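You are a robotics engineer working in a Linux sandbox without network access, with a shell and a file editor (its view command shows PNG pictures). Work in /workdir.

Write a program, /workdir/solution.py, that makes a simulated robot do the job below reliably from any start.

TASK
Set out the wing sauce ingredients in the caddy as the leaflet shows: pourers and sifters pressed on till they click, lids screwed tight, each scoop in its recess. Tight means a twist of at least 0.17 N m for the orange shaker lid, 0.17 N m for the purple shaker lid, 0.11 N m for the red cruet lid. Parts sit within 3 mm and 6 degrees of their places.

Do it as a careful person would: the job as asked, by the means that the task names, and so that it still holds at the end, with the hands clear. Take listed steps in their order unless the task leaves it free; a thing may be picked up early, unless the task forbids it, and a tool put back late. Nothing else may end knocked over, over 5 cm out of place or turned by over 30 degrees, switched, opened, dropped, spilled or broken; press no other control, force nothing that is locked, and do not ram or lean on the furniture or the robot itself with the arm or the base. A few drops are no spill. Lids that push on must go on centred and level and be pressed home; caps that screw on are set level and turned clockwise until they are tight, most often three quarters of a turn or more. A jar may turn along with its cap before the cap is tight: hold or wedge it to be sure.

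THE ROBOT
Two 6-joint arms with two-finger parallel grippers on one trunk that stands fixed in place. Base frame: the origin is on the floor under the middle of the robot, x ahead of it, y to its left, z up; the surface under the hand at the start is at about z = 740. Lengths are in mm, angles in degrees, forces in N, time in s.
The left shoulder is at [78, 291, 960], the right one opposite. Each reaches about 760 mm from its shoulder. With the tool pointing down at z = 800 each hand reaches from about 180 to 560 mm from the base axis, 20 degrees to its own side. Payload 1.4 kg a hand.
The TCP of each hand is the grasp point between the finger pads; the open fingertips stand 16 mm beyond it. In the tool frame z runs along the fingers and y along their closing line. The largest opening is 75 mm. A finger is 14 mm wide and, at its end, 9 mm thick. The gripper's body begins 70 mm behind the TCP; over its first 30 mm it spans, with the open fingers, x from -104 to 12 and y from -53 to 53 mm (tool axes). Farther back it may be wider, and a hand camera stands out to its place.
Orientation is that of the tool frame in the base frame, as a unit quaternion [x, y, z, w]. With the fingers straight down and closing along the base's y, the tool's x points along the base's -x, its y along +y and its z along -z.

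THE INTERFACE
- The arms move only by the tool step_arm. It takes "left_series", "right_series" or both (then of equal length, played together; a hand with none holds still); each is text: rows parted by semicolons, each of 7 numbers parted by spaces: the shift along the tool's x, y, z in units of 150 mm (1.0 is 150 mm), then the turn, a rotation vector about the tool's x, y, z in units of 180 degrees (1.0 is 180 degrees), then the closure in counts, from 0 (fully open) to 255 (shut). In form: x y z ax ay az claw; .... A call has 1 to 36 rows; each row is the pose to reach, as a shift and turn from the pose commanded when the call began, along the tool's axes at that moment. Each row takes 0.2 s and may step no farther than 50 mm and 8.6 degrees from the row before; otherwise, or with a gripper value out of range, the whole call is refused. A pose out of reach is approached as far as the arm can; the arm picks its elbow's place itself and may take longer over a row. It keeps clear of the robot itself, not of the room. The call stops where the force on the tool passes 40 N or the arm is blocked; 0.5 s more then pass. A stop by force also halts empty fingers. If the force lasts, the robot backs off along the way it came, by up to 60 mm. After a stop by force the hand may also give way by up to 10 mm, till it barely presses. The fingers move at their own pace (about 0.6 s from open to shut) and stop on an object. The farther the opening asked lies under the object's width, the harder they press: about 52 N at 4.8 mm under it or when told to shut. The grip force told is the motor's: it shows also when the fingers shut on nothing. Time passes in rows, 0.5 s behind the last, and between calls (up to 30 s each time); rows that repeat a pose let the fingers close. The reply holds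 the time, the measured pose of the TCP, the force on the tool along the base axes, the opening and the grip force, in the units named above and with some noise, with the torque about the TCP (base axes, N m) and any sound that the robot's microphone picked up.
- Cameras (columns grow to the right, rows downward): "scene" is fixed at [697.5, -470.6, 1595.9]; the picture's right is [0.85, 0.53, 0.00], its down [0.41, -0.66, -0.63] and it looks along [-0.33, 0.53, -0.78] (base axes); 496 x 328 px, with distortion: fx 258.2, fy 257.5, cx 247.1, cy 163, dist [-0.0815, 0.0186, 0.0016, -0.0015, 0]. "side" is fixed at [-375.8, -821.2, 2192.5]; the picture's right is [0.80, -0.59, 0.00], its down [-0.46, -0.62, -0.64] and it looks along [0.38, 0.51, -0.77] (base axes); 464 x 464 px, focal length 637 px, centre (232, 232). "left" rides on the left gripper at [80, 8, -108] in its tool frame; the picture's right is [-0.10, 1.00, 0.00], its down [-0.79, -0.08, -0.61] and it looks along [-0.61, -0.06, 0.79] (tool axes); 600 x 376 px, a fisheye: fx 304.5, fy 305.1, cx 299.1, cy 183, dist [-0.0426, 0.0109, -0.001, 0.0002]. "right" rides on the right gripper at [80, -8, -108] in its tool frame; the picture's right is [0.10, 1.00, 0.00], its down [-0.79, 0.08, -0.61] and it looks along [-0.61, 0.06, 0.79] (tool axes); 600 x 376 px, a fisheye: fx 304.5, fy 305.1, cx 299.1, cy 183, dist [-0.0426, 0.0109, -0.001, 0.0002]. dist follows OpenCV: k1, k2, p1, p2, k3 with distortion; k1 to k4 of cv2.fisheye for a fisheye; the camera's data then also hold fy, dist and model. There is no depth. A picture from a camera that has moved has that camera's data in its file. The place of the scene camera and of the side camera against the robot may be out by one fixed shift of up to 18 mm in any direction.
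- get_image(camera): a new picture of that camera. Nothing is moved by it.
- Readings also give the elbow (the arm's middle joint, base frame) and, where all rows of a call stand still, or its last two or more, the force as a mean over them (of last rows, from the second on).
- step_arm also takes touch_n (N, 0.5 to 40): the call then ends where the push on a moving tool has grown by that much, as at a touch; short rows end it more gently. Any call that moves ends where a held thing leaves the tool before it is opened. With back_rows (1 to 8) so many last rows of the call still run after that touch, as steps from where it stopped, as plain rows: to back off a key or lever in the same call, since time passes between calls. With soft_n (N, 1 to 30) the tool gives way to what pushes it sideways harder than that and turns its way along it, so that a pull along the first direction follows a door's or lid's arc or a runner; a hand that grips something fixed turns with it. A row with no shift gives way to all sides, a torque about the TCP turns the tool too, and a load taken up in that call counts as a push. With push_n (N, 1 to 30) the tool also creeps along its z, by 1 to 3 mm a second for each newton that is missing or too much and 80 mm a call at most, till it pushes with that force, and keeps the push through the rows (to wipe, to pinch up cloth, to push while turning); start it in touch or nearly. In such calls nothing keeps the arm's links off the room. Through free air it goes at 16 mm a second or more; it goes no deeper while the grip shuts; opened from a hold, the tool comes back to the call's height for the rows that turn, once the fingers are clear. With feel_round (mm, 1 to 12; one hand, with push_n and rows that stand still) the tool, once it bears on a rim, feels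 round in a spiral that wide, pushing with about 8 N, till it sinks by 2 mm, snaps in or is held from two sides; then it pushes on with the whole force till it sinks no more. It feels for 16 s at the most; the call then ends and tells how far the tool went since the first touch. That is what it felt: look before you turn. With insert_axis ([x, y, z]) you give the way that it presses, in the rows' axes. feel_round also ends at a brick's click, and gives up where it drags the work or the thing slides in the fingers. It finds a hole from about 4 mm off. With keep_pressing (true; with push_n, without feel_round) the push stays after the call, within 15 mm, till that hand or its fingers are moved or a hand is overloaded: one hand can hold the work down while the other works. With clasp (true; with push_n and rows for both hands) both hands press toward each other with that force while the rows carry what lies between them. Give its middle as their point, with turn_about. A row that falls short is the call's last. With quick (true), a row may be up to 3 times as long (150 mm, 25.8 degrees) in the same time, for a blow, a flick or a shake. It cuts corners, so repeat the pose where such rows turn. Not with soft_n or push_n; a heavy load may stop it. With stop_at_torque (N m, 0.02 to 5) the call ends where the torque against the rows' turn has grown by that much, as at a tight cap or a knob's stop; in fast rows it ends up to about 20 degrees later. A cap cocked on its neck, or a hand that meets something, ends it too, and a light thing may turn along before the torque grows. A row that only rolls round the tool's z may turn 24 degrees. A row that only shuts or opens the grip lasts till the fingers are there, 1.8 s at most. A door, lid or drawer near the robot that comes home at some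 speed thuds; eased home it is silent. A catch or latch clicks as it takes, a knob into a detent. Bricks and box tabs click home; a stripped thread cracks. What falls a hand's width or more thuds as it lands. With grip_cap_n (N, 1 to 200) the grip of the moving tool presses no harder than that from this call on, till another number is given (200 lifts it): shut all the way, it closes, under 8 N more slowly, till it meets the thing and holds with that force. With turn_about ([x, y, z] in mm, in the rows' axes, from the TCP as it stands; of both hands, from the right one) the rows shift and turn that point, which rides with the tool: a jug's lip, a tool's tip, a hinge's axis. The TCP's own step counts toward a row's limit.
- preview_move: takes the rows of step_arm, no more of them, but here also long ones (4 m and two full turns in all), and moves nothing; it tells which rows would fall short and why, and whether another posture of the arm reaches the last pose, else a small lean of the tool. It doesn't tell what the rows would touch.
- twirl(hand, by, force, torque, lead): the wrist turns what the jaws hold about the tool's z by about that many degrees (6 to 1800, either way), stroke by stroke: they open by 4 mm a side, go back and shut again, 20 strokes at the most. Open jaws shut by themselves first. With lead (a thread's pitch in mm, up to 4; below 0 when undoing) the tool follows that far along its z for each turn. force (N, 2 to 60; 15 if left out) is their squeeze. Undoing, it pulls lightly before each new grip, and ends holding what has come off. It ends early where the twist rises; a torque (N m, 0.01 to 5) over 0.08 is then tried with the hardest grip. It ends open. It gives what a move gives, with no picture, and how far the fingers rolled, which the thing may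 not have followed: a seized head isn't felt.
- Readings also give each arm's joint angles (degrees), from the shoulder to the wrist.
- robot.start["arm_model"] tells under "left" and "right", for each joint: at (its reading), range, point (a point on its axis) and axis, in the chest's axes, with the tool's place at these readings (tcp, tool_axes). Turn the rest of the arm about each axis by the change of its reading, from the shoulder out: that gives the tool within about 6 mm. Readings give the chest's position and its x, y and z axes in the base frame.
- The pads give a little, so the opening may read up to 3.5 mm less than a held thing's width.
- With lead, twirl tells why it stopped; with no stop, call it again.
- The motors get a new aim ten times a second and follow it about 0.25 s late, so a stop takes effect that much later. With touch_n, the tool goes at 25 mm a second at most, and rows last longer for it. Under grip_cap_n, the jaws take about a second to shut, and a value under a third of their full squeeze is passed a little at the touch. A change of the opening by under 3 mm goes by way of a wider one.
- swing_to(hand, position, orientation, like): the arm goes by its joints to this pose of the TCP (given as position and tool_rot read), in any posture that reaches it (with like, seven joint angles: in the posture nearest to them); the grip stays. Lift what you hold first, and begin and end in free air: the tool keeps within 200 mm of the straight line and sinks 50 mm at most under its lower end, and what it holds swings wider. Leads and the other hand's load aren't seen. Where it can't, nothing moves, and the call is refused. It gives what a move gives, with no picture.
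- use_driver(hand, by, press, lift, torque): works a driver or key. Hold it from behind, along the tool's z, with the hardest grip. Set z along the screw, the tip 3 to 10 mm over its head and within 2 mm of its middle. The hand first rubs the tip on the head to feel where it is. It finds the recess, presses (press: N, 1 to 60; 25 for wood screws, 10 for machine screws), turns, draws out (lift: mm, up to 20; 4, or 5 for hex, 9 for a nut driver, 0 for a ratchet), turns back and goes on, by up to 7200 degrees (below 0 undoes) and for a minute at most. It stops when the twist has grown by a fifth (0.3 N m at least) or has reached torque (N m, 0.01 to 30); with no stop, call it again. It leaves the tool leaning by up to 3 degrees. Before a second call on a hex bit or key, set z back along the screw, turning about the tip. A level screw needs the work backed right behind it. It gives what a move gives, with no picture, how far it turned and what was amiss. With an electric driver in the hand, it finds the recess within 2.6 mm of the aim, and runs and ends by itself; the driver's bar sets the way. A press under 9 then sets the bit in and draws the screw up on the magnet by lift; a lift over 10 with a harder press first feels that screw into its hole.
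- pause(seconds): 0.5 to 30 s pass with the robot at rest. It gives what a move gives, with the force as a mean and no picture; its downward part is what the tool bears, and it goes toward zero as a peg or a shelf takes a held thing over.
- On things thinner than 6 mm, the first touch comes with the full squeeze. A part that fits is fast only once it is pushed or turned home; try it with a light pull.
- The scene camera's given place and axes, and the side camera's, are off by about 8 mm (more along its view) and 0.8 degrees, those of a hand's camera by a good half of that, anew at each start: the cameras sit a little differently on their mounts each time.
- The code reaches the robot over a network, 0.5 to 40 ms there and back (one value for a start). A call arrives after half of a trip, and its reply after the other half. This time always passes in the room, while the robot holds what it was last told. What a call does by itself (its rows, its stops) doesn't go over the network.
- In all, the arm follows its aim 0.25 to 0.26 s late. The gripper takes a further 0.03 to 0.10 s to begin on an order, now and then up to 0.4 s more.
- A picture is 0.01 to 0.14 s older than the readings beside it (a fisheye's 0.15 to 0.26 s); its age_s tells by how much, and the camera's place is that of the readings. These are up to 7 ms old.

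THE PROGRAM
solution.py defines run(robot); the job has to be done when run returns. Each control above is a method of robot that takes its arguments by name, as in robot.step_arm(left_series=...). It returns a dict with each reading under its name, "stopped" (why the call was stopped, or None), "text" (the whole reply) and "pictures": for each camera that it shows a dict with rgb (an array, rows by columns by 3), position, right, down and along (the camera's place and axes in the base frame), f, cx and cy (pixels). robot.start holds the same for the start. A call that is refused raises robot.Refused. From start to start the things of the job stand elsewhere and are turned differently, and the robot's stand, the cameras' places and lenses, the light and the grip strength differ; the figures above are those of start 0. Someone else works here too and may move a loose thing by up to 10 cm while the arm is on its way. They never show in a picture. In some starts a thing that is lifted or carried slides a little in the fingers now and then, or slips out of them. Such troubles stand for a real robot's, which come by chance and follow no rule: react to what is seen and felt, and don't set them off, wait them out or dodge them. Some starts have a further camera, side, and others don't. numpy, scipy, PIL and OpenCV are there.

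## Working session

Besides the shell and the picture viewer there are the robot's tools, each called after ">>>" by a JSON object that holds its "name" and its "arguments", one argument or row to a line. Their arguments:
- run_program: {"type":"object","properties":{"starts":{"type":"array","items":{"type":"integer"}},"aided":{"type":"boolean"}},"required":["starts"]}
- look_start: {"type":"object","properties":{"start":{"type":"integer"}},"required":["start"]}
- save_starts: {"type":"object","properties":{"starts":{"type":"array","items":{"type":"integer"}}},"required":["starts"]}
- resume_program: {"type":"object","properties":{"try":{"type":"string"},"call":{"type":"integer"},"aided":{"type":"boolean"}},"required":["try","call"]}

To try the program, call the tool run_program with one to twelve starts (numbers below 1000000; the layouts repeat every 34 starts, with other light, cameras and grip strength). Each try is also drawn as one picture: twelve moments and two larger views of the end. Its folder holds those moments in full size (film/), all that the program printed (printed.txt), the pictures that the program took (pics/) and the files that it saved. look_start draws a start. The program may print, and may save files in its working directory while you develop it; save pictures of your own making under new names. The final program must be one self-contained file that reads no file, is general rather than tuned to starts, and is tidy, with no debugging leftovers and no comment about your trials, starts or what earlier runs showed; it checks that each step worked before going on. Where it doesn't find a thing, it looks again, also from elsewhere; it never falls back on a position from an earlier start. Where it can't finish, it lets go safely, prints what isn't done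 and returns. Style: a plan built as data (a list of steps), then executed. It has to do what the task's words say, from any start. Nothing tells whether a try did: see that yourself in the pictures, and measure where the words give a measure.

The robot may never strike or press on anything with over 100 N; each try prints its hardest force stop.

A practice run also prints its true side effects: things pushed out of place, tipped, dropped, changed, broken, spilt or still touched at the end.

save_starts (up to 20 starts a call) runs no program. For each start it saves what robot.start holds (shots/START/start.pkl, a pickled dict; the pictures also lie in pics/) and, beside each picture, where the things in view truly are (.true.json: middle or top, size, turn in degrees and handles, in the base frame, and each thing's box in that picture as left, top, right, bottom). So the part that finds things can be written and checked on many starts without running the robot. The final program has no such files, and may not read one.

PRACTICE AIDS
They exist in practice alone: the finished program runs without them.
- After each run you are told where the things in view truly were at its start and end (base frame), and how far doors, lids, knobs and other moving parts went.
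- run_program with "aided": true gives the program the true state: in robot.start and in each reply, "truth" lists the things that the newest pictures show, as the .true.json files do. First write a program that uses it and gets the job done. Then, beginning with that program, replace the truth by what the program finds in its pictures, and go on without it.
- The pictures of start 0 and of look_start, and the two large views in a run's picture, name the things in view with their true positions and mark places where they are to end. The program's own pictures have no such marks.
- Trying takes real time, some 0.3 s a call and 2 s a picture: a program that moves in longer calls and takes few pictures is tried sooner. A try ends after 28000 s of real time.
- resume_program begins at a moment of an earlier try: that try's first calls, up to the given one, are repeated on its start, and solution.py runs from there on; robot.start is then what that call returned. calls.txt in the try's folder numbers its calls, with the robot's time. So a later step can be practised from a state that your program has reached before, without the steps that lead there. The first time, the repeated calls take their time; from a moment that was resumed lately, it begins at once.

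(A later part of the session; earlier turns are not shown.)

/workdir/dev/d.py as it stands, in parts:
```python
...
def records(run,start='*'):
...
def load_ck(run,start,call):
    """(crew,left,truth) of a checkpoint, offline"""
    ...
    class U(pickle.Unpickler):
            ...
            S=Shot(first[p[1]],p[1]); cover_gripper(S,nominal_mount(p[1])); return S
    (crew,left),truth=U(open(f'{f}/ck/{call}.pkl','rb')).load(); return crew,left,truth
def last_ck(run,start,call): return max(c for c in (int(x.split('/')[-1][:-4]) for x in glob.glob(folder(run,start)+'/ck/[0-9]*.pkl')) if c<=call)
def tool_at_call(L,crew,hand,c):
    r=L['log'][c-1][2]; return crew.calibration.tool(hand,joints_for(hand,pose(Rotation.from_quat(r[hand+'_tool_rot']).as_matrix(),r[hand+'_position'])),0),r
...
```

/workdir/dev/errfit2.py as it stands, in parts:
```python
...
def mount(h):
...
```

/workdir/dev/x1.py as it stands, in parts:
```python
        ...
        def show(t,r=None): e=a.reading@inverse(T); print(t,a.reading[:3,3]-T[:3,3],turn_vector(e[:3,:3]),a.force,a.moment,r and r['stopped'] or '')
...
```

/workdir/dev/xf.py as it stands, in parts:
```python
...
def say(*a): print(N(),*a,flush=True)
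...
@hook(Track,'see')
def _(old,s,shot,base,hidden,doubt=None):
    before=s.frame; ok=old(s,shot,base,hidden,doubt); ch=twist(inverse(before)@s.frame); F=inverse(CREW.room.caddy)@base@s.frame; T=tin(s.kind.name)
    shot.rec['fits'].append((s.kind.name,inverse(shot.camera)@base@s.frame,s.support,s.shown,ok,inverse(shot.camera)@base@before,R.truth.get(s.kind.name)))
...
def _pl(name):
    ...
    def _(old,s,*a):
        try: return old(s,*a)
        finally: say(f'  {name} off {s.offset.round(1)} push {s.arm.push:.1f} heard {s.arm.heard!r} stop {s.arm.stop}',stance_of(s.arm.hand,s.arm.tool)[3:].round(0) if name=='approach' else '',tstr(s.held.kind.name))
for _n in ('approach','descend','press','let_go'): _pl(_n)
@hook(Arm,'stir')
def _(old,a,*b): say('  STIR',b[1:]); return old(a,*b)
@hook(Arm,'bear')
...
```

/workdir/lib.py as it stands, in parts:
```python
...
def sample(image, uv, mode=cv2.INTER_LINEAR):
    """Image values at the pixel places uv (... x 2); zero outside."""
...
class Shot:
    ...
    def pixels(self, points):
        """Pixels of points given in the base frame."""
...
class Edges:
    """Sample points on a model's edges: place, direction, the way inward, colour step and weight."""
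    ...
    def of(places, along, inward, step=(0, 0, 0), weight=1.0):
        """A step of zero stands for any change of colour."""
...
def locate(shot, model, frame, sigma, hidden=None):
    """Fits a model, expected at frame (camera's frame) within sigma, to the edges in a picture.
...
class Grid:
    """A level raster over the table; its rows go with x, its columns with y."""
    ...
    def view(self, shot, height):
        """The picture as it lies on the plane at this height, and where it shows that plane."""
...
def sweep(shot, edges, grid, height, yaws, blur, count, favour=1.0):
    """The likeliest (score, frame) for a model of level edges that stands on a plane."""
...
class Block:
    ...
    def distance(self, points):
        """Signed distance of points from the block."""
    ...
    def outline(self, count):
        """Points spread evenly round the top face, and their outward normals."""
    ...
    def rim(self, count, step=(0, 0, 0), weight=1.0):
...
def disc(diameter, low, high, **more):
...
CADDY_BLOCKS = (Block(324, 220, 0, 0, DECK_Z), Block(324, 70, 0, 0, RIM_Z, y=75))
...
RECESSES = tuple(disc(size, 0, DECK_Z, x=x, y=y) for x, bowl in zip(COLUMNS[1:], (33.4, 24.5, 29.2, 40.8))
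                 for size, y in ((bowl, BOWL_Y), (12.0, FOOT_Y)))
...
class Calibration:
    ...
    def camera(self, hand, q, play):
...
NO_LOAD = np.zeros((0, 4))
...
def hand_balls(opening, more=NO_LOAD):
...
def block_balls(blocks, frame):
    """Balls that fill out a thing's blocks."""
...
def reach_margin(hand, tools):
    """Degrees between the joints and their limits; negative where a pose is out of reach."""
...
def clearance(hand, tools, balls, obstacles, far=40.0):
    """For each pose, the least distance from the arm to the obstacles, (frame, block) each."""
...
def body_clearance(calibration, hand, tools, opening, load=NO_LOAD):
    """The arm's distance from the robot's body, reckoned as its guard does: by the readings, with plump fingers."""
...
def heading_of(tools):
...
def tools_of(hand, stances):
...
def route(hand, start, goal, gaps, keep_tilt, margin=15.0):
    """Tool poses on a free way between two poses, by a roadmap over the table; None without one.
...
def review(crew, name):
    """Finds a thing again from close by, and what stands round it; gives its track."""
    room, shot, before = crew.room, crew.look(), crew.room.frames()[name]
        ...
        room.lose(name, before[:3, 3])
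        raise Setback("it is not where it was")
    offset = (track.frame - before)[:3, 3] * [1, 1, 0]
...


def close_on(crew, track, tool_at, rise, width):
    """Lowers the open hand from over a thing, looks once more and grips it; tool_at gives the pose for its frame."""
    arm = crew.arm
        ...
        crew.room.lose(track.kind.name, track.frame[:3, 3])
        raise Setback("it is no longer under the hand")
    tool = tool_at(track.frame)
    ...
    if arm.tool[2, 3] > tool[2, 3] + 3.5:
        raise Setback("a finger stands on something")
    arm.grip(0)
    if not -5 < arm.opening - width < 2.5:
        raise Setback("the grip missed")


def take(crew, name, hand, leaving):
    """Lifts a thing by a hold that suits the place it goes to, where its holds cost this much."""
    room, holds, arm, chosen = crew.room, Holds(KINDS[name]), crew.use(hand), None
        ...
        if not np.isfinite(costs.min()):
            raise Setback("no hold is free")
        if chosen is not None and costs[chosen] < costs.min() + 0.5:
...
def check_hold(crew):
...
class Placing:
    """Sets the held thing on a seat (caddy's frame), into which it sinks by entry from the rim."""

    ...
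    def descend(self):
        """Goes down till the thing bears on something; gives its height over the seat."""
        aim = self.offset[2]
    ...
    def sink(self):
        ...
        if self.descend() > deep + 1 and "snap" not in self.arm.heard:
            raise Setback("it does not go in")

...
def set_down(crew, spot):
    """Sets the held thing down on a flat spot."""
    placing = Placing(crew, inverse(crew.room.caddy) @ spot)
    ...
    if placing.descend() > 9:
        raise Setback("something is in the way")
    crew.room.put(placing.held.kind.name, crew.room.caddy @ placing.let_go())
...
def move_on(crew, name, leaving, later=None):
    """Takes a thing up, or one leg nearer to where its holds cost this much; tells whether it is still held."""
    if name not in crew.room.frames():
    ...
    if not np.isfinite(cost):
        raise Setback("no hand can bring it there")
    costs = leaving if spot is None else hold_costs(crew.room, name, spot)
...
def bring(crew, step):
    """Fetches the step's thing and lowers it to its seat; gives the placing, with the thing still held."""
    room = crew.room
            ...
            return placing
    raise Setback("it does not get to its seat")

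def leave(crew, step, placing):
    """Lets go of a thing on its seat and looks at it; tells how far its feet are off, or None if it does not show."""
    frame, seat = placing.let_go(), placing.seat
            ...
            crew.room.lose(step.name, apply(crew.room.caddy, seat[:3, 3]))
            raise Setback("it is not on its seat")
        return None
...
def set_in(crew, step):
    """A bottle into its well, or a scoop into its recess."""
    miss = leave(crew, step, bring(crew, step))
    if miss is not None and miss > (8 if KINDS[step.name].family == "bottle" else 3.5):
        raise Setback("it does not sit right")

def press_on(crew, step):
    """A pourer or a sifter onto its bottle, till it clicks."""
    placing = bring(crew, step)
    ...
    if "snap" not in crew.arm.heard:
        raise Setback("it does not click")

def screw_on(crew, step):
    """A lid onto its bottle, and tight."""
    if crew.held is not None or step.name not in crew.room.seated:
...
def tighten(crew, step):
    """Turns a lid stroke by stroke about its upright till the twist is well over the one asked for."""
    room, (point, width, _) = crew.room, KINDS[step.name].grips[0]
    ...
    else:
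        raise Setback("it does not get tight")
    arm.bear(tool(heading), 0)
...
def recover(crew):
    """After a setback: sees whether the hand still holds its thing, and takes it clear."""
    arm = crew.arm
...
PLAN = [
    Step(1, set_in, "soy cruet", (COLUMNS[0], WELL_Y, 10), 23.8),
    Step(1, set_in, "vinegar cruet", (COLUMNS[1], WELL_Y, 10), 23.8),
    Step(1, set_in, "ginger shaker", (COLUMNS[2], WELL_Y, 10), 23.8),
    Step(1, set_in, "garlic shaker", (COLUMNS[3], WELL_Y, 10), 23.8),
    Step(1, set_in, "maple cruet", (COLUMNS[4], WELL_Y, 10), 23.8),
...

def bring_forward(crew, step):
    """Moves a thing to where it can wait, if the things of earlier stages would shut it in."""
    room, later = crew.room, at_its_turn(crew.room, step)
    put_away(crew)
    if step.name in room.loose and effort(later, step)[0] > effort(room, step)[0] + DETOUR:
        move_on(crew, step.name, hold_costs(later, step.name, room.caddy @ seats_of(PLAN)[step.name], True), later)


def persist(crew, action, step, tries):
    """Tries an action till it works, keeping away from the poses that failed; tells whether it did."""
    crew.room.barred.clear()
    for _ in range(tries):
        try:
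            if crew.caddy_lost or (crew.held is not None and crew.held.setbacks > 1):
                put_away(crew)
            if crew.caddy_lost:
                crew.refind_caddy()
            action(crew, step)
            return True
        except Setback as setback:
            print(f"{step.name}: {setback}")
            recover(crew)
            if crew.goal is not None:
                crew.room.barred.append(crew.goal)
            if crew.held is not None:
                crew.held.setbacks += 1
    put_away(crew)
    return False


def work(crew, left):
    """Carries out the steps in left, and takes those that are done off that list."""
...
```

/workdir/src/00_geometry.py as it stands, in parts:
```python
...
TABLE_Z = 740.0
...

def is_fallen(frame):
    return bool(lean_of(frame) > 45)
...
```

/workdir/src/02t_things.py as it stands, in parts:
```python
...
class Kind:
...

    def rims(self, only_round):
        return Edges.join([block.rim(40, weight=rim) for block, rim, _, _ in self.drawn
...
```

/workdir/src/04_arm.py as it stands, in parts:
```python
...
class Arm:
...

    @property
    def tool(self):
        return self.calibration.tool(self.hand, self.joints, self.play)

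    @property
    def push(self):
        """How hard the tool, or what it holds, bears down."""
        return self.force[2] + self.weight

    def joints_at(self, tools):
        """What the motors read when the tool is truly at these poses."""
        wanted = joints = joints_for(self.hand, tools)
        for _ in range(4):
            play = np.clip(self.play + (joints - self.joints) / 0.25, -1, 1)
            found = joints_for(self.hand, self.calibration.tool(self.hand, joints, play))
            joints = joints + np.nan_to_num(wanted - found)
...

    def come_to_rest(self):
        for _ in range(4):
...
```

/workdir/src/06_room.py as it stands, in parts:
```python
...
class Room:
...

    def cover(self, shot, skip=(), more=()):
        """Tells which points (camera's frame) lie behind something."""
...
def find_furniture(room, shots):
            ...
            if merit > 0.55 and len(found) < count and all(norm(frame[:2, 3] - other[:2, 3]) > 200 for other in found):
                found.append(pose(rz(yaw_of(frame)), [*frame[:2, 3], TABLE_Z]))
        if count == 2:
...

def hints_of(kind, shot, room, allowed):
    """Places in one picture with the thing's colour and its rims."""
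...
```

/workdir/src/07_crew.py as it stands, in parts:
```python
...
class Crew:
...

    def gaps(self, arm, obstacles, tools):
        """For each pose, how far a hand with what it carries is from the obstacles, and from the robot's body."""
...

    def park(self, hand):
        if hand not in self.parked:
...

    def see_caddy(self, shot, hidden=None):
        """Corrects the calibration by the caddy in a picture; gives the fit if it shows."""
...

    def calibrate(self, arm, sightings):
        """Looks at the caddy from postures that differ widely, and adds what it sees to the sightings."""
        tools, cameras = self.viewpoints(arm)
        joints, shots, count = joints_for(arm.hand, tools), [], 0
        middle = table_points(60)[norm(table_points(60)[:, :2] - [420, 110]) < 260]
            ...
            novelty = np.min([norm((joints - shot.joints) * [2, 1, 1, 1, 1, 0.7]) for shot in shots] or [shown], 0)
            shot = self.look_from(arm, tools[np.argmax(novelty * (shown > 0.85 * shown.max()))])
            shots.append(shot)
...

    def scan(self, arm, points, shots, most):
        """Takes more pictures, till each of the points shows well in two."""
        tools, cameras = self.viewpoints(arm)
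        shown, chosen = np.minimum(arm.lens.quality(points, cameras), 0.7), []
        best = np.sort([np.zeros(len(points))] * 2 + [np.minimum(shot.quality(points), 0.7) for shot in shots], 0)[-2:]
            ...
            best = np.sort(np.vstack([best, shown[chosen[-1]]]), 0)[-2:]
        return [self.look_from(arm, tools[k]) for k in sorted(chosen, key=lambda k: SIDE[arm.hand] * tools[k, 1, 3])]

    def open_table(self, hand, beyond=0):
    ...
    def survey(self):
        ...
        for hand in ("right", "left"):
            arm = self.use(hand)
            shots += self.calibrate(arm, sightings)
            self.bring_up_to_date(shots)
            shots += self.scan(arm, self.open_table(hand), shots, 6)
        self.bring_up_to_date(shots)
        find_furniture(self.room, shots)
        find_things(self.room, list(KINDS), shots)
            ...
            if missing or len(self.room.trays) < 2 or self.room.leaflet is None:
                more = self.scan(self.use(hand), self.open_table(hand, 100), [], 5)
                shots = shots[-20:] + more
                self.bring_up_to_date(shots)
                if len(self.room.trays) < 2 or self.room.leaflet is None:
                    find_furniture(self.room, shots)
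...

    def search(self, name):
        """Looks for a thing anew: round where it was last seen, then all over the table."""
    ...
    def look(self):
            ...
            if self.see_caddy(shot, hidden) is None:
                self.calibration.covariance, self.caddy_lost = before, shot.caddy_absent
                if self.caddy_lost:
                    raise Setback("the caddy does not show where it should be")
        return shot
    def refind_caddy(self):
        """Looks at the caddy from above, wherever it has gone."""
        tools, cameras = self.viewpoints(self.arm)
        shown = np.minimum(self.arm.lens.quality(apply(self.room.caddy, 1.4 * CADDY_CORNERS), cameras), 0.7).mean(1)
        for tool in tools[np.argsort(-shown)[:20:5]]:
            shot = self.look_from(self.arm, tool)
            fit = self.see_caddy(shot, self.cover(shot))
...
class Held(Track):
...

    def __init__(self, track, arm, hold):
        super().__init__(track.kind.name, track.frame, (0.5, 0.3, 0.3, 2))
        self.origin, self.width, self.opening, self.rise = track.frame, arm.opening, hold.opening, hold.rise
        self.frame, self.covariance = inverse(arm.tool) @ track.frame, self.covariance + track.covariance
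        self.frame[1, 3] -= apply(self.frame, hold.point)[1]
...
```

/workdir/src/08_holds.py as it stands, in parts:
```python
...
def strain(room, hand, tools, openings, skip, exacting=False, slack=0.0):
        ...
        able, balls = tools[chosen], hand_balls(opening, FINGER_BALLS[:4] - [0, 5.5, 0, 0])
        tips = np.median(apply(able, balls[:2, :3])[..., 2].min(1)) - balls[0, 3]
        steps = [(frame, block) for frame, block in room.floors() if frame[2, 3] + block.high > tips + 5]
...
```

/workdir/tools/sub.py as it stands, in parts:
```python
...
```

```bash
cd /workdir; PYTHONPATH=$PYTHONPATH:/workdir/tools python3 - <<'E'
from sub import *
sub('src/08_holds.py','tips = np.median(apply(able, balls[:2, :3])[..., 2].min(1)) - balls[0, 3]','tips = apply(able, balls[:2, :3])[..., 2].min() - balls[0, 3]')
between('src/07_crew.py','    def gaps(self','    def see_caddy','''    def gaps(self, obstacles, tools):
        """For each pose, how far the hand with what it carries is from the obstacles, and from the robot's body."""
        arm = self.arm
        opening = max(arm.opening, 75 * (1 - arm.closure / 255))
        load = block_balls(self.held.kind.solids, self.held.frame) if self.held else NO_LOAD
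        return np.array([clearance(arm.hand, tools, np.vstack([hand_balls(opening), load]), obstacles),
                         body_clearance(self.calibration, arm.hand, tools, opening, load)])

    def go(self, tool, high=False):
        """Takes the hand, with what it carries, to a pose by a free way; if high, over all that may stand about."""
        arm, filled = self.arm, self.held is not None and self.held.kind.family == "bottle"
        gaps = partial(self.gaps, self.room.overhead() if high or not self.surveyed else self.room.obstacles())
        self.goal = arm.hand, tool
        for boldness in range(3):
            way = route(arm.hand, arm.tool, tool, gaps, filled, boldness)
            if way is not None:
                self.parked.discard(arm.hand)
                return arm.move(way, 140 if filled else 200)
        raise Setback("there is no free way")

    def back_off(self):
        """Takes the hand a short straight way clear of what it may have touched."""
        arm, obstacles = self.arm, self.room.obstacles()
        home = unit((shoulder(arm.hand) - arm.tool[:3, 3]) * [1, 1, 0])
        for way in (40 * UP, 20 * UP, 30 * UP + 20 * home, (25, 0, 30), 25 * home, (30, 0, 0)):
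            tools = np.concatenate([[arm.tool], between(arm.tool, shift(*way) @ arm.tool, 8)])
            margins = np.vstack([self.gaps(obstacles, tools), reach_margin(arm.hand, tools) + 10])
            if (margins > np.minimum(margins[:, :1] - 2, 8)).all():
                with suppress(Setback):
                    arm.move(tools[1:], 60)
                    break
        arm.moved = False

    def park(self, hand):
        if hand not in self.parked:
            self.arm, heading = self.arms[hand], 63 * SIDE[hand]
            self.go(tool_pose(shoulder(hand) + rz(heading) @ [250, 0, 40], heading, 0))
            self.parked.add(hand)

    def use(self, hand):
        for other in SIDE:
            if other != hand:
                self.park(other)
        self.arm = self.arms[hand]
        return self.arm

    def viewpoints(self):
        """Poses high over the table, drawn by chance, and where each puts the camera."""
        hand = self.arm.hand
        stances = self.rng.uniform([170, -130, 890, -85, -25], [620, 680, 1120, 85, 45], (2500, 5))
        tools = tools_of(hand, stances * [1, SIDE[hand], 1, 1, 1])
        tools = tools[reach_margin(hand, tools) > 0]
        tools = tools[clearance(hand, tools, hand_balls(75), self.room.overhead()) > 30]
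        tools = tools[body_clearance(self.calibration, hand, tools, 75) > 25]
        return tools, tools @ self.calibration.mount[hand]

    def look_from(self, tool):
        self.arm.closure = 0
        self.go(tool, high=self.arm.tool[2, 3] > TABLE_Z + TALLEST + 30)
        return self.arm.look()

''')
sub('src/07_crew.py',
'''    def calibrate(self, arm, sightings):''','''    def calibrate(self, sightings):''',
'''        tools, cameras = self.viewpoints(arm)
        joints, shots, count''','''        arm, (tools, cameras) = self.arm, self.viewpoints()
        joints, shots, count''',
'self.look_from(arm, tools[np.argmax(novelty','self.look_from(tools[np.argmax(novelty',
'''    def scan(self, arm, points, shots, most):
        """Takes more pictures, till each of the points shows well in two."""
        tools, cameras = self.viewpoints(arm)
''','''    def scan(self, hand, points, shots, most):
        """Takes more pictures with a hand, till each of the points shows well in two."""
        arm, (tools, cameras) = self.use(hand), self.viewpoints()
''',
'''        return [self.look_from(arm, tools[k]) for k in sorted(chosen, key=lambda k: SIDE[arm.hand] * tools[k, 1, 3])]
''','''        more = [self.look_from(tools[k]) for k in sorted(chosen, key=lambda k: SIDE[hand] * tools[k, 1, 3])]
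        self.bring_up_to_date(more)
        return more
''',
'''            arm = self.use(hand)
            shots += self.calibrate(arm, sightings)
            self.bring_up_to_date(shots)
            shots += self.scan(arm, self.open_table(hand), shots, 6)
        self.bring_up_to_date(shots)
''','''            self.use(hand)
            shots += self.calibrate(sightings)
            self.bring_up_to_date(shots)
            shots += self.scan(hand, self.open_table(hand), shots, 6)
''',
'''                more = self.scan(self.use(hand), self.open_table(hand, 100), [], 5)
                shots = shots[-20:] + more
                self.bring_up_to_date(shots)
''','''                more = self.scan(hand, self.open_table(hand, 100), [], 5)
                shots = shots[-20:] + more
''',
'''        tools, cameras = self.viewpoints(self.arm)
''','''        tools, cameras = self.viewpoints()
''','self.look_from(self.arm, tool)','self.look_from(tool)')
between('src/07_crew.py','    def search(self','    def cover(','''    def search(self, name, seat):
        """Looks for a thing anew: round where it was last missed, on its seat if that is near, then all over."""
        room, points, hands, tours = self.room, table_points(25), list(SIDE), []
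        for last in room.missed_at(name)[-1:]:
            hands.sort(key=lambda hand: norm(shoulder(hand) - last))
            tours = [(hands[0], points[norm((points - last)[:, :2]) < far], 3) for far in (130, 250)]
        for hand, area, most in tours + [(hand, self.open_table(hand, 100), 6) for hand in hands]:
            shots = self.scan(hand, area, [], most)
            if find_again(room, name, shots) or find_on_seat(room, name, seat, shots):
                return
        raise Impasse("it is nowhere in sight")

''')
between('src/06_room.py','def hints_of(',None,'''def hints_of(kind, shot, room, on_caddy, fallen=False):
    """Places in one picture with the thing's colour and its rims."""
    grid, body = window(shot, 1.6, 0.3), kind.drawn[0][0]
    if grid is None:
        return []
    height = kind.righting.width / 2 if fallen else body.high
    colours = cv2.GaussianBlur(grid.view(shot, TABLE_Z + 3 + height)[0], (0, 0), body.width / 14)[::2, ::2]
    cells = np.dstack([grid.xy[::2, ::2], np.full(colours.shape[:2], TABLE_Z)])
    quality = shot.quality(cells.reshape(-1, 3) + [0, 0, kind.top / 2]).reshape(cells.shape[:2])
    favour = likeness(kind, colours, shot.bamboo) * room.may_hold(kind, cells, on_caddy) * np.minimum(quality / 0.4, 1)
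    favour = cv2.resize(favour, grid.shape[::-1])
    if fallen:
        hints = sweep(shot, kind.lying_outline(), grid, TABLE_Z + 3, np.arange(0, 360, 10), 1.0, 3, favour)
        return [(score, frame @ kind.lying) for score, frame in hints]
    yaws = np.arange(0, 90, 15) if kind.period == 90 else [0]
    return sweep(shot, kind.rims(len(yaws) == 1), grid, TABLE_Z + 3, yaws, 0.6, 3, favour)


def merit_at(kind, frame, shots):
    """How well the pictures bear out a thing at about this frame, in edges and colour; and the pose they give it."""
    body, fallen = kind.drawn[0][0], is_fallen(frame)
    points = np.vstack([block.outline(6)[0] for block, _, _, _ in kind.drawn])
    patch = disc(0.65 * body.width, 0, (body.low + body.high) / 2 if fallen else body.high).outline(16)[0]

    def judge(shot, found):
        colour = np.median(sample(shot.rgb, shot.pixels(apply(found, patch))), 0)
        return np.sqrt(likeness(kind, colour, shot.bamboo))
    sigma = [5, 5, 3, 3.0 if kind.family == "scoop" else 0.4, 0.4, 4 if kind.period else 0.01]
    return examine(kind.edges, points, frame, np.array([6, 3, 7, 3, 6, 0.01] if fallen else sigma), shots, judge)


def weigh_up(kind, hint, shots, room):
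    """The merit of a hint, and the pose that the pictures give the thing there."""
    frame = room.stand(kind, hint)
    frames = [frame]
    if kind.period and not is_fallen(frame):
        extent = 110 * kind.period / 360 + 20
        grid = Grid(frame[:2, 3] - extent, frame[:2, 3] + extent, 1.6)
        near = np.exp(-norm(grid.xy - frame[:2, 3]) ** 2 / 200)
        best = sorted(shots, key=lambda shot: -shot.quality(apply(frame, kind.drawn[0][0].outline(6)[0])).mean())[:3]
        turns = [hint for shot in best for hint in
                 sweep(shot, kind.rims(False), grid, frame[2, 3], np.arange(0, kind.period, 5), 1.0, 1, near)]
        frames = [frame] if kind.period == 90 or not turns else []
        for _, turned in sorted(turns, key=lambda hint: -hint[0]):
            if len(frames) < 2 and all(abs(wrap(yaw_of(turned) - yaw_of(other), kind.period)) > 10 for other in frames):
                frames.append(turned)
    return max((merit_at(kind, frame, shots) for frame in frames), key=lambda found: found[0])


def leads_on(kind, shots, room, on_caddy, fallen=False):
    """Yields (merit, frame) where the pictures seem to show a thing and no other one is known to be."""
    hints = [hint for shot in shots for hint in hints_of(kind, shot, room, on_caddy, fallen)]
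    for hint in distinct(hints, 14, 6):
        merit, frame = weigh_up(kind, hint, shots, room)
        frame = room.stand(kind, frame)
        heart = apply(frame, 5 * UP)
        if merit > FOUND and all(block.distance(apply(inverse(at), heart)) > 4 for at, block in room.things()):
            yield merit, frame


def find_things(room, names, shots):
    """Enters those of these things into the room that the pictures show, no two at one place."""
    leads, places = [], []
    for row, name in enumerate(names):
        kind = KINDS[name]
        for merit, frame in leads_on(kind, shots, room, False):
            column = next((k for k, place in enumerate(places) if norm(place - frame[:3, 3]) < 22), len(places))
            places[column:column + 1] = [frame[:3, 3]]
            leads.append((merit, row, column, frame))
            if merit > SURE - 0.08 * (kind.family == "bottle") and kind.family != "scoop":
                break
    merits, frames = np.zeros((len(names), len(places))), {}
    for merit, row, column, frame in sorted(leads, key=lambda lead: lead[0]):
        merits[row, column], frames[row, column] = merit - FOUND / 2, frame
    for row, column in zip(*linear_sum_assignment(merits, maximize=True)):
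        if (row, column) in frames:
            room.put(names[row], frames[row, column])


def find_again(room, name, shots):
    """Enters a lost thing into the room, standing or fallen; tells whether the pictures show it."""
    kind = KINDS[name]
    leads = list(leads_on(kind, shots, room, True))
    if kind.righting and max([merit for merit, _ in leads] + [0]) < SURE:
        leads += leads_on(kind, shots, room, True, fallen=True)
    if leads:
        room.put(name, max(leads, key=lambda lead: lead[0])[1])
    return bool(leads)


def find_on_seat(room, name, seat, shots):
    """Enters a thing that was lost by its seat (caddy's frame), if the pictures show it there; tells whether."""
    misses = norm((room.missed_at(name) - apply(room.caddy, seat[:3, 3]))[:, :2]) < 30
    if misses[-1:].any() and misses.sum() < 3:
        merit, frame = merit_at(KINDS[name], room.caddy @ seat, shots)
        if merit > FOUND:
            room.seated[name] = inverse(room.caddy) @ frame
    return name in room.seated
''')
sub('src/06_room.py','''    def cover(self, shot, skip=(), more=()):''','''    def may_hold(self, kind, places, on_caddy):
        """Whether a thing is to be looked for at these places: not where it was missed twice, nor in a recess."""
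        card, block = self.card()
        allowed = (block.distance(apply(inverse(card), places)) > 4) | (self.leaflet is None)
        for block in RECESSES if on_caddy else CADDY_BLOCKS:
            allowed &= block.distance(apply(inverse(self.caddy), places)) > (0 if on_caddy else 4)
        return allowed & ((norm(places[..., None, :2] - self.missed_at(kind.name)[:, :2]) < 15).sum(-1) < 2)

    def cover(self, shot, skip=(), more=()):''')
sub('src/02t_things.py','''    def rims(self, only_round):''','''    @property
    def lying(self):
        """Its frame when it lies on its side, with the middle of its coloured part over the origin."""
        body = self.drawn[0][0]
        return pose(rx(90), (0, (body.low + body.high) / 2, self.righting.width / 2))

    def lying_outline(self):
        """The level edges that it shows from above when it lies."""
        edges = self.edges(apply(inverse(self.lying), 400 * UP))
        places, along = apply(self.lying, edges.places), rotate(rx(90), edges.along)
        shown = (np.abs(along[:, 2]) < 0.7) & (places[:, 2] > self.lying[2, 3] - 4)
        places[:, 2] = 8 * np.round(places[:, 2] / 8)
        return Edges.of(places, along, unit(np.cross(UP, along)), weight=edges.weight)[shown]

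    def rims(self, only_round):''')
E
cat > src/09_handling.py <<'E'
# ---------------------------------------------------------------------------- handling

HOPS = ((0, 0, 0), (4, 0, 0), (-4, 0, 0), (0, 4, 0), (0, -4, 0))


def review(crew, name):
    """Finds a thing again from close by, and what stands round it; gives its track."""
    room, shot, before = crew.room, crew.look(), crew.room.frames()[name]
    lean = 2.5 if KINDS[name].family == "scoop" or is_fallen(before) else 0.3
    track = Track(name, before, (3.5, 2.5, lean, 3))
    shown = crew.see(shot, track, pose(), (8, 4, 4 if name in room.seated else lean, 8))
    if not shown or is_other_scoop(crew, shot, track):
        room.lose(name, before[:3, 3])
        raise Setback("it is not where it was")
    offset = shift(*(track.frame - before)[:3, 3] * [0.5, 0.5, 1])
    for other, frame in list(room.loose.items()):
        if other != name and norm((frame - before)[:3, 3]) < 170:
            neighbour = Track(other, frame, (3.5, 1, 0.3, 2))
            if crew.see(shot, neighbour, offset) and neighbour.shown > 0.5:
                room.put(other, offset @ neighbour.frame)
    for index, tray in enumerate(room.trays):
        if TRAY_RIM.distance(apply(inverse(tray), before[:3, 3])) < 120:
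            sigma = np.array([3.5, 3.5, 1, 0.2, 0.2, 0.7])
            fit = locate(shot, tray_edges, inverse(shot.camera) @ offset @ tray, sigma, room.cover(shot))
            if fit.support > 0.7 and fit.seen > 0.1:
                room.trays[index] = on_table(shot.camera @ fit.frame)
    if name in room.loose:
        room.put(name, track.frame)
    return track


def is_other_scoop(crew, shot, track):
    """Whether a loose scoop of another size fits the picture better; if so, that one is entered there."""
    for name in list(crew.room.loose) if track.kind.family == "scoop" else ():
        if KINDS[name].family == "scoop" and name != track.kind.name:
            rival = Track(name, track.frame, (3, 1, 1, 1))
            if rival.see(shot, pose(), crew.cover(shot, track.kind.name)) and rival.support > track.support + 0.05:
                crew.room.put(name, rival.frame)
                return True
    return False


def close_on(crew, track, tool_at, rise, width):
    """Lowers the open hand from over a thing, looks once more and grips it; tool_at gives the pose for its frame."""
    arm = crew.arm
    arm.settle(raised(tool_at(track.frame), min(rise, 60) - 14), 1.6, tries=3)
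    arm.slide(raised(tool_at(track.frame), 5), 60)
    if not crew.see(arm.look(), track, pose(), (3, 2, 1, 3)) and track.shown > 0.3:
        crew.room.lose(track.kind.name, track.frame[:3, 3])
        raise Setback("it is no longer under the hand")
    tool = tool_at(track.frame)
    arm.settle(raised(tool, 4), 1.2, tries=3)
    for deeper in (0, 0.5, 2, 3.5):
        if arm.tool[2, 3] > tool[2, 3] + max(deeper, 1.2):
            arm.bear(raised(tool, -deeper), 0)
    if arm.tool[2, 3] > tool[2, 3] + 3.5:
        raise Setback("a finger stands on something")
    if not arm.grasp(width):
        crew.room.lose(track.kind.name, track.frame[:3, 3])
        raise Setback("the grip missed")


def take(crew, name, hand, leaving):
    """Lifts a thing by a hold that suits the place it goes to, where its holds cost this much."""
    room, holds, arm, chosen = crew.room, holds_on(crew.room, name), crew.use(hand), None
    for _ in range(3):
        frame = room.frames()[name]
        costs = holds.leg(hold_costs(room, name, frame, hands=[hand])[0], leaving)
        if not np.isfinite(costs.min()):
            raise Setback("no hold is free")
        if chosen is not None and costs[chosen] < costs.min() + 0.5:
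            break
        chosen = costs.argmin()
        hold = holds[chosen]
        arm.aim_fingers(hold.opening)
        crew.go(raised(frame @ hold.tool, min(hold.rise, 60)))
        track = review(crew, name)

    def tool_at(seen):
        level = room.stand(track.kind, seen)
        return shift(*apply(seen, hold.point) - apply(level, hold.point)) @ level @ hold.tool
    close_on(crew, track, tool_at, hold.rise, hold.width)
    held = Held(track, arm, hold, name in room.loose)
    may_turn = track.kind.period == 90 and not track.fallen
    crew.see(arm.look(), held, arm.tool, (2, 2, 2, 8 if may_turn else 4), (0, -14, 14, -28, 28) if may_turn else (0,))
    crew.held, arm.weight = held, held.kind.weight
    if held.was_loose:
        room.vacated.append(held.origin[:3, 3])
    room.forget(name)
    arm.slide(raised(arm.tool, 35), 70)
    crew.check_hold()


class Placing:
    """Sets the held thing on a seat (caddy's frame), into which it sinks by entry from the rim."""

    def __init__(self, crew, seat, entry=0.0, host=""):
        self.crew, self.arm, self.held, self.room = crew, crew.arm, crew.held, crew.room
        self.entry, self.host = entry, host
        seats = seat @ pose(rz(np.arange(0, 360, self.held.kind.period or 5)))
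        tools, stack = self.room.caddy @ seats @ inverse(self.held.frame), self.room.stack(self.room.caddy @ seat)
        costs = strain(self.room, self.arm.hand, tools, self.held.opening, stack, slack=3.0)
        self.seat, self.possible = seats[costs.argmin()], np.isfinite(costs.min())

    def tool(self, height):
        return raised(self.room.caddy @ self.seat, height) @ inverse(self.held.frame)

    @property
    def height(self):
        """How high the held thing is over its seat."""
        return (self.arm.tool @ self.held.frame - self.room.caddy @ self.seat)[2, 3]

    def look(self, host):
        self.crew.check_hold()
        shot = self.crew.look()
        self.crew.see(shot, self.held, self.arm.tool, self.held.sliding())
        if host and self.crew.see(shot, host, self.room.caddy):
            self.seat = shift(*(host.frame[:2, 3] - self.seat[:2, 3]), 0) @ self.seat

    def approach(self):
        if not self.possible:
            raise Setback("the hold does not suit the place")
        host = self.host and Track(self.host, self.room.seated[self.host], (0.8, 0.1, 0.1, 1))
        self.crew.go(self.tool(self.entry + 35))
        self.look(host)
        self.arm.slide(self.tool(self.entry + 10), 60)
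        self.look(host)

    def descend(self):
        """Goes down till the thing bears on something; gives its height over the seat."""
        aim = self.height
        while self.height - aim < 3.6 and aim > -14:
            aim = max(aim - 5, self.height - 6)
            self.arm.bear(self.tool(aim), 0)
            self.crew.check_hold()
        return self.height

    def sink(self):
        """Down to the seat. Where the thing stops on the rim, it is rubbed round, and then tried a little aside."""
        arm, held, seen = self.arm, self.held, self.held.frame
        deep, arm.heard = np.clip(0.45 * self.entry, 2.5, 6), ""
        for hop in HOPS:
            if any(hop):
                arm.slide(raised(arm.tool, max(self.entry + 5 - self.height, 5)), 40)
                held.frame = shift(*arm.tool[:3, :3].T @ rz(heading_of(arm.tool)) @ hop) @ seen
            arm.settle(self.tool(self.entry + 4), 0.7, held.frame[:3, 3])
            if self.descend() < deep or "snap" in arm.heard:
                return
            arm.stir(self.tool(self.height - 2), apply(arm.tool, held.frame[:3, 3]), 4.5, 7 * (held.kind.period == 90))
            if self.descend() < deep or "snap" in arm.heard:
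                return
        held.frame = seen
        raise Setback("it does not go in")

    def press(self):
        """Pushes harder and harder till the thing clicks; tells whether it did."""
        height, strength = self.height, self.arm.strength()
        for push in np.minimum([4, 7, 9, 11, 13, 15, 17, 20], strength):
            if "snap" in self.arm.heard or not self.arm.bear(self.tool(min(height, 1) - 1), push):
                break
        self.arm.bear(self.tool(min(height, 0)), 0)
        return "snap" in self.arm.heard

    def let_go(self):
        """Opens the hand; gives where the thing is in the caddy's frame."""
        arm, held = self.arm, self.held
        arm.weight = 0.0
        with suppress(Setback):
            arm.bear(self.tool(self.height - 0.5), 0)
        frame = inverse(self.room.caddy) @ arm.tool @ held.frame
        arm.grip(held.opening)
        self.crew.held = None
        return frame

    def withdraw(self):
        self.arm.slide(raised(self.arm.tool, self.held.rise), 70)


def set_down(crew, spot):
    """Sets the held thing down on a flat spot."""
    placing = Placing(crew, inverse(crew.room.caddy) @ spot)
    placing.approach()
    if placing.descend() > 9:
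        raise Setback("something is in the way")
    crew.room.put(placing.held.kind.name, crew.room.caddy @ placing.let_go())
    placing.withdraw()


def put_away(crew):
    """Sets down whatever is held: where it came from or on any free spot; failing that, where it is."""
    held = crew.held
    if held is None:
        return
    spots = free_spots(crew.room, held.kind.name, crew.rng)
    spots.sort(key=lambda spot: norm((spot - crew.arm.tool)[:2, 3]))
    spots.insert(0 if held.was_loose and not held.fallen else len(spots), held.origin)
    for spot in [spot for spot in spots if Placing(crew, inverse(crew.room.caddy) @ spot).possible][:6]:
        try:
            return set_down(crew, spot)
        except Setback:
            recover(crew)
        if crew.held is None:
            return
    here = crew.arm.tool @ held.frame
    placing = Placing(crew, inverse(crew.room.caddy) @ raised(here, TABLE_Z - here[2, 3]))
    with suppress(Setback):
        placing.descend()
    crew.room.lose(held.kind.name, apply(crew.room.caddy, placing.let_go()[:3, 3]))
    crew.back_off()


def move_on(crew, name, leaving, later=None):
    """Takes a thing up, or one leg nearer to where its holds cost this much; tells whether it is still held."""
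    cost, hand, spot = choose_way(crew.room, name, leaving, crew.rng, later)
    if not np.isfinite(cost):
        raise Impasse("no hand can bring it there")
    costs = leaving if spot is None else hold_costs(crew.room, name, spot)
    take(crew, name, hand, costs[list(SIDE).index(hand)])
    if spot is not None:
        set_down(crew, spot)
    return spot is None


def bring(crew, step):
    """Fetches the step's thing and lowers it to its seat; gives the placing, with the thing still held."""
    room, seat = crew.room, step.seat(crew.room.seated)
    if step.name not in room.frames():
        crew.search(step.name, seat)
    for _ in range(5):
        if move_on(crew, step.name, hold_costs(room, step.name, room.caddy @ seat, step.exacting)):
            placing = Placing(crew, seat, step.entry, step.host)
            placing.approach()
            placing.sink()
            return placing
    raise Setback("it does not get to its seat")


def leave(crew, step, placing):
    """Lets go of a thing on its seat and looks at it; tells how far its feet are off, or None if it does not show."""
    room, frame, seat = crew.room, placing.let_go(), placing.seat
    room.seated[step.name] = seat
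    placing.withdraw()
    track = Track(step.name, pose(rz(yaw_of(frame)), seat[:3, 3]), (1, 0.5, 0.3, 2))
    if not crew.see(crew.look(), track, room.caddy, (3, 4, 3, 3)):
        if track.shown > 0.6 and track.support < 0.4:
            room.lose(step.name, apply(room.caddy, seat[:3, 3]))
            raise Setback("it is not on its seat")
        return None
    miss = miss_of(track, seat)
    room.seated[step.name] = track.frame if miss > 3.5 else pose(rz(yaw_of(track.frame)), [*track.frame[:2, 3], seat[2, 3]])
    return miss


def miss_of(track, seat):
    feet = np.array([[block.x, block.y, 0] for block in track.kind.solids if block.low == 0])
    return norm(apply(track.frame, feet) - apply(seat, feet)).max()


def set_in(crew, step):
    """A bottle into its well, or a scoop into its recess."""
    miss = leave(crew, step, bring(crew, step))
    if miss is not None and miss > (8 if KINDS[step.name].family == "bottle" else 3.5):
        raise Setback("it does not sit right")


def press_on(crew, step):
    """A pourer or a sifter onto its bottle, till it clicks."""
    if step.name not in crew.room.fast:
        placing = bring(crew, step)
        if placing.press():
            crew.room.fast.add(step.name)
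        leave(crew, step, placing)
    if step.name not in crew.room.fast:
        raise Setback("it does not click")


def screw_on(crew, step):
    """A lid onto its bottle, and tight."""
    if step.name not in crew.room.fast:
        leave(crew, step, bring(crew, step))
        crew.room.fast.add(step.name)
    tighten(crew, step)


def tighten(crew, step):
    """Turns a lid stroke by stroke about its upright till the twist is well over the one asked for."""
    room, grip = crew.room, KINDS[step.name].grips[0]
    _, hand, tilt, first, last = choose_strokes(room, step.name)
    arm, rise, opening = crew.use(hand), KINDS[step.name].top - grip.point[2] + 25, grip.width + 11
    arm.aim_fingers(opening)
    crew.go(raised(grip_pose(apply(room.frames()[step.name], grip.point), first, tilt), rise))
    track = review(crew, step.name)
    close_on(crew, track, lambda frame: grip_pose(apply(frame, grip.point), first, tilt), rise, grip.width)
    axis, turned = apply(track.frame, grip.point), 0.0

    def tool(heading):
        return grip_pose(axis - UP * min(turned / 120, 4), heading, tilt)
    while True:
        heading, twists = first, [0.0]
        while heading > last and np.mean(twists[-2:]) < 2.2 * step.twist and twists[-1] < 3 * step.twist:
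            stride = min(12 if max(twists[-2:]) < 0.085 else 3, heading - last)
            heading, turned = heading - stride, turned + stride
            if not arm.bear(tool(heading), 2, 60):
                raise Setback(arm.stop)
            twists.append(arm.moment[2])
        heading = heading_of(arm.tool)
        arm.bear(tool(heading), 0)
        if twists[-1] > 2.2 * step.twist:
            break
        if turned > 1100:
            room.fast.discard(step.name)
            raise Setback("it does not get tight")
        arm.grip(opening)
        arm.move(tool(np.linspace(heading, heading + wrap(first - heading), 25)[1:]), 150)
        arm.settle(tool(first), 1.3, tries=3)
        if not arm.grasp(grip.width):
            raise Setback("the grip missed")
    arm.bear(tool(heading_of(arm.tool) + 4.5), 0)
    arm.grip(opening)
    arm.slide(raised(arm.tool, rise), 70)


def recover(crew):
    """After a setback: sees whether the hand still holds its thing, and takes it clear."""
    arm = crew.arm
    try:
        crew.check_hold()
    except Setback:
        crew.room.lose(crew.held.kind.name, apply(arm.tool, crew.held.frame[:3, 3]))
        crew.held, crew.goal, arm.weight = None, None, 0.0
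    if crew.held is None and arm.closure == 255:
        arm.grip(arm.opening + 11)
    if arm.moved:
        crew.back_off()
E
PYTHONPATH=$PYTHONPATH:/workdir/tools python3 - <<'E'
from sub import *
sub('src/04_arm.py','''    def come_to_rest(self):''','''    def grasp(self, width):
        """Shuts the fingers; tells whether they stop on something of this width."""
        self.grip(0)
        return -5 < self.opening - width < 2.5

    def come_to_rest(self):''')
sub('src/07_crew.py','''    def park(self, hand):''','''    def check_hold(self):
        if self.held is not None and abs(self.arm.opening - self.held.width) > 4:
            raise Setback("it slipped out of the fingers")

    def park(self, hand):''',
'''    def __init__(self, track, arm, hold):
        super().__init__(track.kind.name, track.frame, (0.5, 0.3, 0.3, 2))
        self.origin, self.width, self.opening, self.rise = track.frame, arm.opening, hold.opening, hold.rise
''','''    def __init__(self, track, arm, hold, was_loose):
        super().__init__(track.kind.name, track.frame, (0.5, 0.3, 0.3, 2))
        self.origin, self.was_loose = track.frame, was_loose
        self.width, self.opening, self.rise = arm.opening, hold.opening, hold.rise
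''')
sub('src/00_geometry.py','''def is_fallen(frame):''','''def on_table(frame):
    return pose(rz(yaw_of(frame)), [*frame[:2, 3], TABLE_Z])


def is_fallen(frame):''')
sub('src/06_room.py','found.append(pose(rz(yaw_of(frame)), [*frame[:2, 3], TABLE_Z]))','found.append(on_table(frame))')
between('src/10_plan.py','def bring_forward','def work(','''def bring_forward(crew, step):
    """Moves a thing to where it can wait, if the things of earlier stages would shut it in."""
    room, later = crew.room, at_its_turn(crew.room, step)
    if step.name in room.loose and effort(later, step)[0] > effort(room, step)[0] + DETOUR:
        move_on(crew, step.name, hold_costs(later, step.name, room.caddy @ seats_of(PLAN)[step.name], True), later)


def persist(crew, action, step, tries):
    """Tries an action till it works, keeping away from the poses that failed; tells whether it did."""
    crew.room.barred.clear()
    while tries > 0:
        try:
            crew.goal = None
            if crew.caddy_lost:
                crew.refind_caddy()
            action(crew, step)
            return True
        except Setback as setback:
            print(f"{step.name}: {setback}")
            tries -= 4 if isinstance(setback, Impasse) else 1
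            recover(crew)
            if crew.goal is not None:
                crew.room.barred.append(crew.goal)
            put_away(crew)
    return False


''')
sub('dev/xf.py','def _(old,s,shot,base,hidden,doubt=None):\n    before=s.frame; ok=old(s,shot,base,hidden,doubt);','def _(old,s,shot,base,hidden,doubt=None,turns=(0,)):\n    before=s.frame; ok=old(s,shot,base,hidden,doubt,turns);',
'{s.offset.round(1)}','{twist(inverse(s.room.caddy@s.seat)@s.arm.tool@s.held.frame).round(1)}',"say('  STIR',b[1:])","say('  STIR',b[2:])")
E
python3 build.py lib && python3 -m pyflakes lib.py 2>/dev/null | head
```

```text
(no output)
```

```bash
cd /workdir; PYTHONPATH=$PYTHONPATH:/workdir/tools python3 - <<'E'
from sub import *
sub('src/09_handling.py','''    if step.name not in crew.room.fast:
        leave(crew, step, bring(crew, step))
        crew.room.fast.add(step.name)
    tighten''','''    if step.name not in crew.room.seated:
        leave(crew, step, bring(crew, step))
    tighten''',
'''    axis, turned = apply(track.frame, grip.point), 0.0
''','''    axis, turned = apply(track.frame, grip.point), 0.0
    room.fast.add(step.name)
''',
'''            room.fast.discard(step.name)
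''','''            room.fast.discard(step.name)
            room.lose(step.name, axis)
''',
'''    placing = Placing(crew, inverse(crew.room.caddy) @ raised(here, TABLE_Z - here[2, 3]))
''','''    placing = Placing(crew, inverse(crew.room.caddy) @ raised(here, TABLE_Z - here[2, 3]), yaws=[0])
''',
'''    def __init__(self, crew, seat, entry=0.0, host=""):''','''    def __init__(self, crew, seat, entry=0.0, host="", yaws=None):''',
'''pose(rz(np.arange(0, 360, self.held.kind.period or 5)))''','''pose(rz(yaws or np.arange(0, 360, self.held.kind.period or 5)))''')
sub('src/07_crew.py','''                self.calibration.covariance, self.caddy_lost = before, shot.caddy_absent
                if self.caddy_lost:
''','''                self.calibration.covariance = before
                if shot.caddy_absent and not self.caddy_lost:
                    self.caddy_lost = True
''')
sub('dev/d.py',"""    (crew,left),truth=U(open(f'{f}/ck/{call}.pkl','rb')).load(); return crew,left,truth""","""    (crew,left),truth=U(open(f'{f}/ck/{call}.pkl','rb')).load()
    for k,v in dict(fast=set(),missed=[]).items(): crew.room.__dict__.setdefault(k,v)
    return crew,left,truth""")
E
cat > /tmp/rt.py <<'E'
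for s,c,n in ((37,326,'tablespoon scoop'),(37,489,'vinegar cruet'),(41,186,'ginger shaker'),(41,223,'maple cruet'),(53,250,'maple cruet'),(53,277,'maple cruet'),(53,303,'maple cruet'),(60,260,'blue pourer'),(60,1116,None),(43,1065,'teaspoon scoop')):
    L=records(32,s); crew,left,_=load_ck(32,s,last_ck(32,s,c)); room=crew.room
    H=[e for e in L['extra'] if isinstance(e,tuple) and e[0]=='held' and e[1]==c]
    if H:
        _,_,name,tool,hf,_,op,_=H[-1]; hand=[k for k in SIDE if any(k+'_position' in L['log'][c-1][2] and norm(np.array(L['log'][c-1][2][k+'_position'])-tool[:3,3])<50 for _ in [0])][0]
        arm=crew.arm=crew.arms[hand]; arm.read(L['log'][c-1][2]); arm.closure=255; room.forget(name)
        h=Track(name,pose(),(1,1,1,1)); h.frame=hf; h.opening=op+14; crew.held=h; step=[x for x in PLAN if x.name==name][0]
        p=Placing(crew,step.seat(room.seated),step.entry,step.host); goal=p.tool(step.entry+35); filled=h.kind.family=='bottle'
    else:
        hand='right' if s==60 else 'left'; arm=crew.arm=crew.arms[hand]; arm.read(L['log'][c-1][2]); crew.held=None; filled=False
        heading=63*SIDE[hand]; goal=tool_pose(shoulder(hand)+rz(heading)@[250,0,40],heading,0)
    gaps=partial(crew.gaps,room.obstacles()); out=[]
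    for b in range(3):
        t=time.time(); w=route(hand,arm.tool,goal,gaps,filled,b)
        out.append('None %.0fs'%(time.time()-t) if w is None else 'n%d zmax %.0f gap %s %.0fs'%(len(w),w[:,2,3].max(),gaps(w).min(1).round(),time.time()-t))
    print(s,c,hand,stance_of(hand,arm.tool).round(),stance_of(hand,goal).round(),reach_margin(hand,np.array([arm.tool,goal])).round(),gaps(np.array([arm.tool,goal])).round().ravel(),out)
E
./py < /tmp/rt.py
```

```text
37 326 left [420. 418. 803.  42.  20.] [583. 176. 818.  10.  20.] [47. 24.] [34. 33. 40. 40.] ['None 6s', 'n47 zmax 911 gap [12. 40.] 2s', 'n49 zmax 919 gap [ 6. 40.] 1s']
37 489 left [596. 411. 897.  -2.  27.] [442.  -7. 928.   0.  26.] [23. 33.] [34. 19. 40. 40.] ['None 6s', 'n64 zmax 977 gap [11. 40.] 0s', 'n77 zmax 1032 gap [ 5. 40.] 2s']
41 186 left [513. 372. 868.  26.  10.] [470. 124. 898. -44.  10.] [22. 16.] [34. 18. 40. 40.] ['n44 zmax 954 gap [16. 40.] 5s', 'n42 zmax 936 gap [10. 40.] 1s', 'n45 zmax 949 gap [10. 40.] 0s']
41 223 left [445. 434. 906.   9.  21.] [473.  -7. 935. -11.  20.] [39. 11.] [35. 19. 40. 40.] ['None 5s', 'n62 zmax 989 gap [11. 40.] 1s', 'n71 zmax 1001 gap [ 6. 40.] 0s']
53 250 left [604. 421. 907.   8.  37.] [561. -12. 936.  -9.  37.] [41. 12.] [36. 19. 40. 40.] ['None 4s', 'n64 zmax 990 gap [14. 40.] 0s', 'n71 zmax 993 gap [ 6. 40.] 0s']
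53 277 left [607. 425. 905. -43.  41.] [560. -15. 934.  31.  41.] [30. 13.] [36. 19. 40. 40.] ['None 5s', 'n65 zmax 993 gap [14. 40.] 0s', 'n77 zmax 1020 gap [ 7. 40.] 0s']
53 303 left [605. 422. 906. -22.  42.] [563.  -9. 933. -40.  41.] [45. -0.] [38. 19. 40. 40.] ['None 4s', 'n64 zmax 987 gap [15. 40.] 0s', 'n70 zmax 994 gap [ 7. 40.] 0s']
60 260 right [687. -70. 796.  -0.  45.] [557. 200. 927. -44.  45.] [  2. -99.] [17. 35. 40. 25.] ['None 0s', 'None 0s', 'None 0s']
60 1116 right [ 480.  -27. 1054.  -30.   28.] [ 173. -523. 1000.    0.    0.] [-1.  1.] [40. 40. 40. 40.] ['None 1s', 'None 1s', 'None 2s']
43 1065 left [172. 523. 999.  -0.   0.] [ 173.  523. 1000.    0.    0.] [1. 1.] [40. 40. 40. 40.] ['n1 zmax 1000 gap [40. 40.] 0s', 'n1 zmax 1000 gap [40. 40.] 0s', 'n1 zmax 1000 gap [40. 40.] 0s']
```

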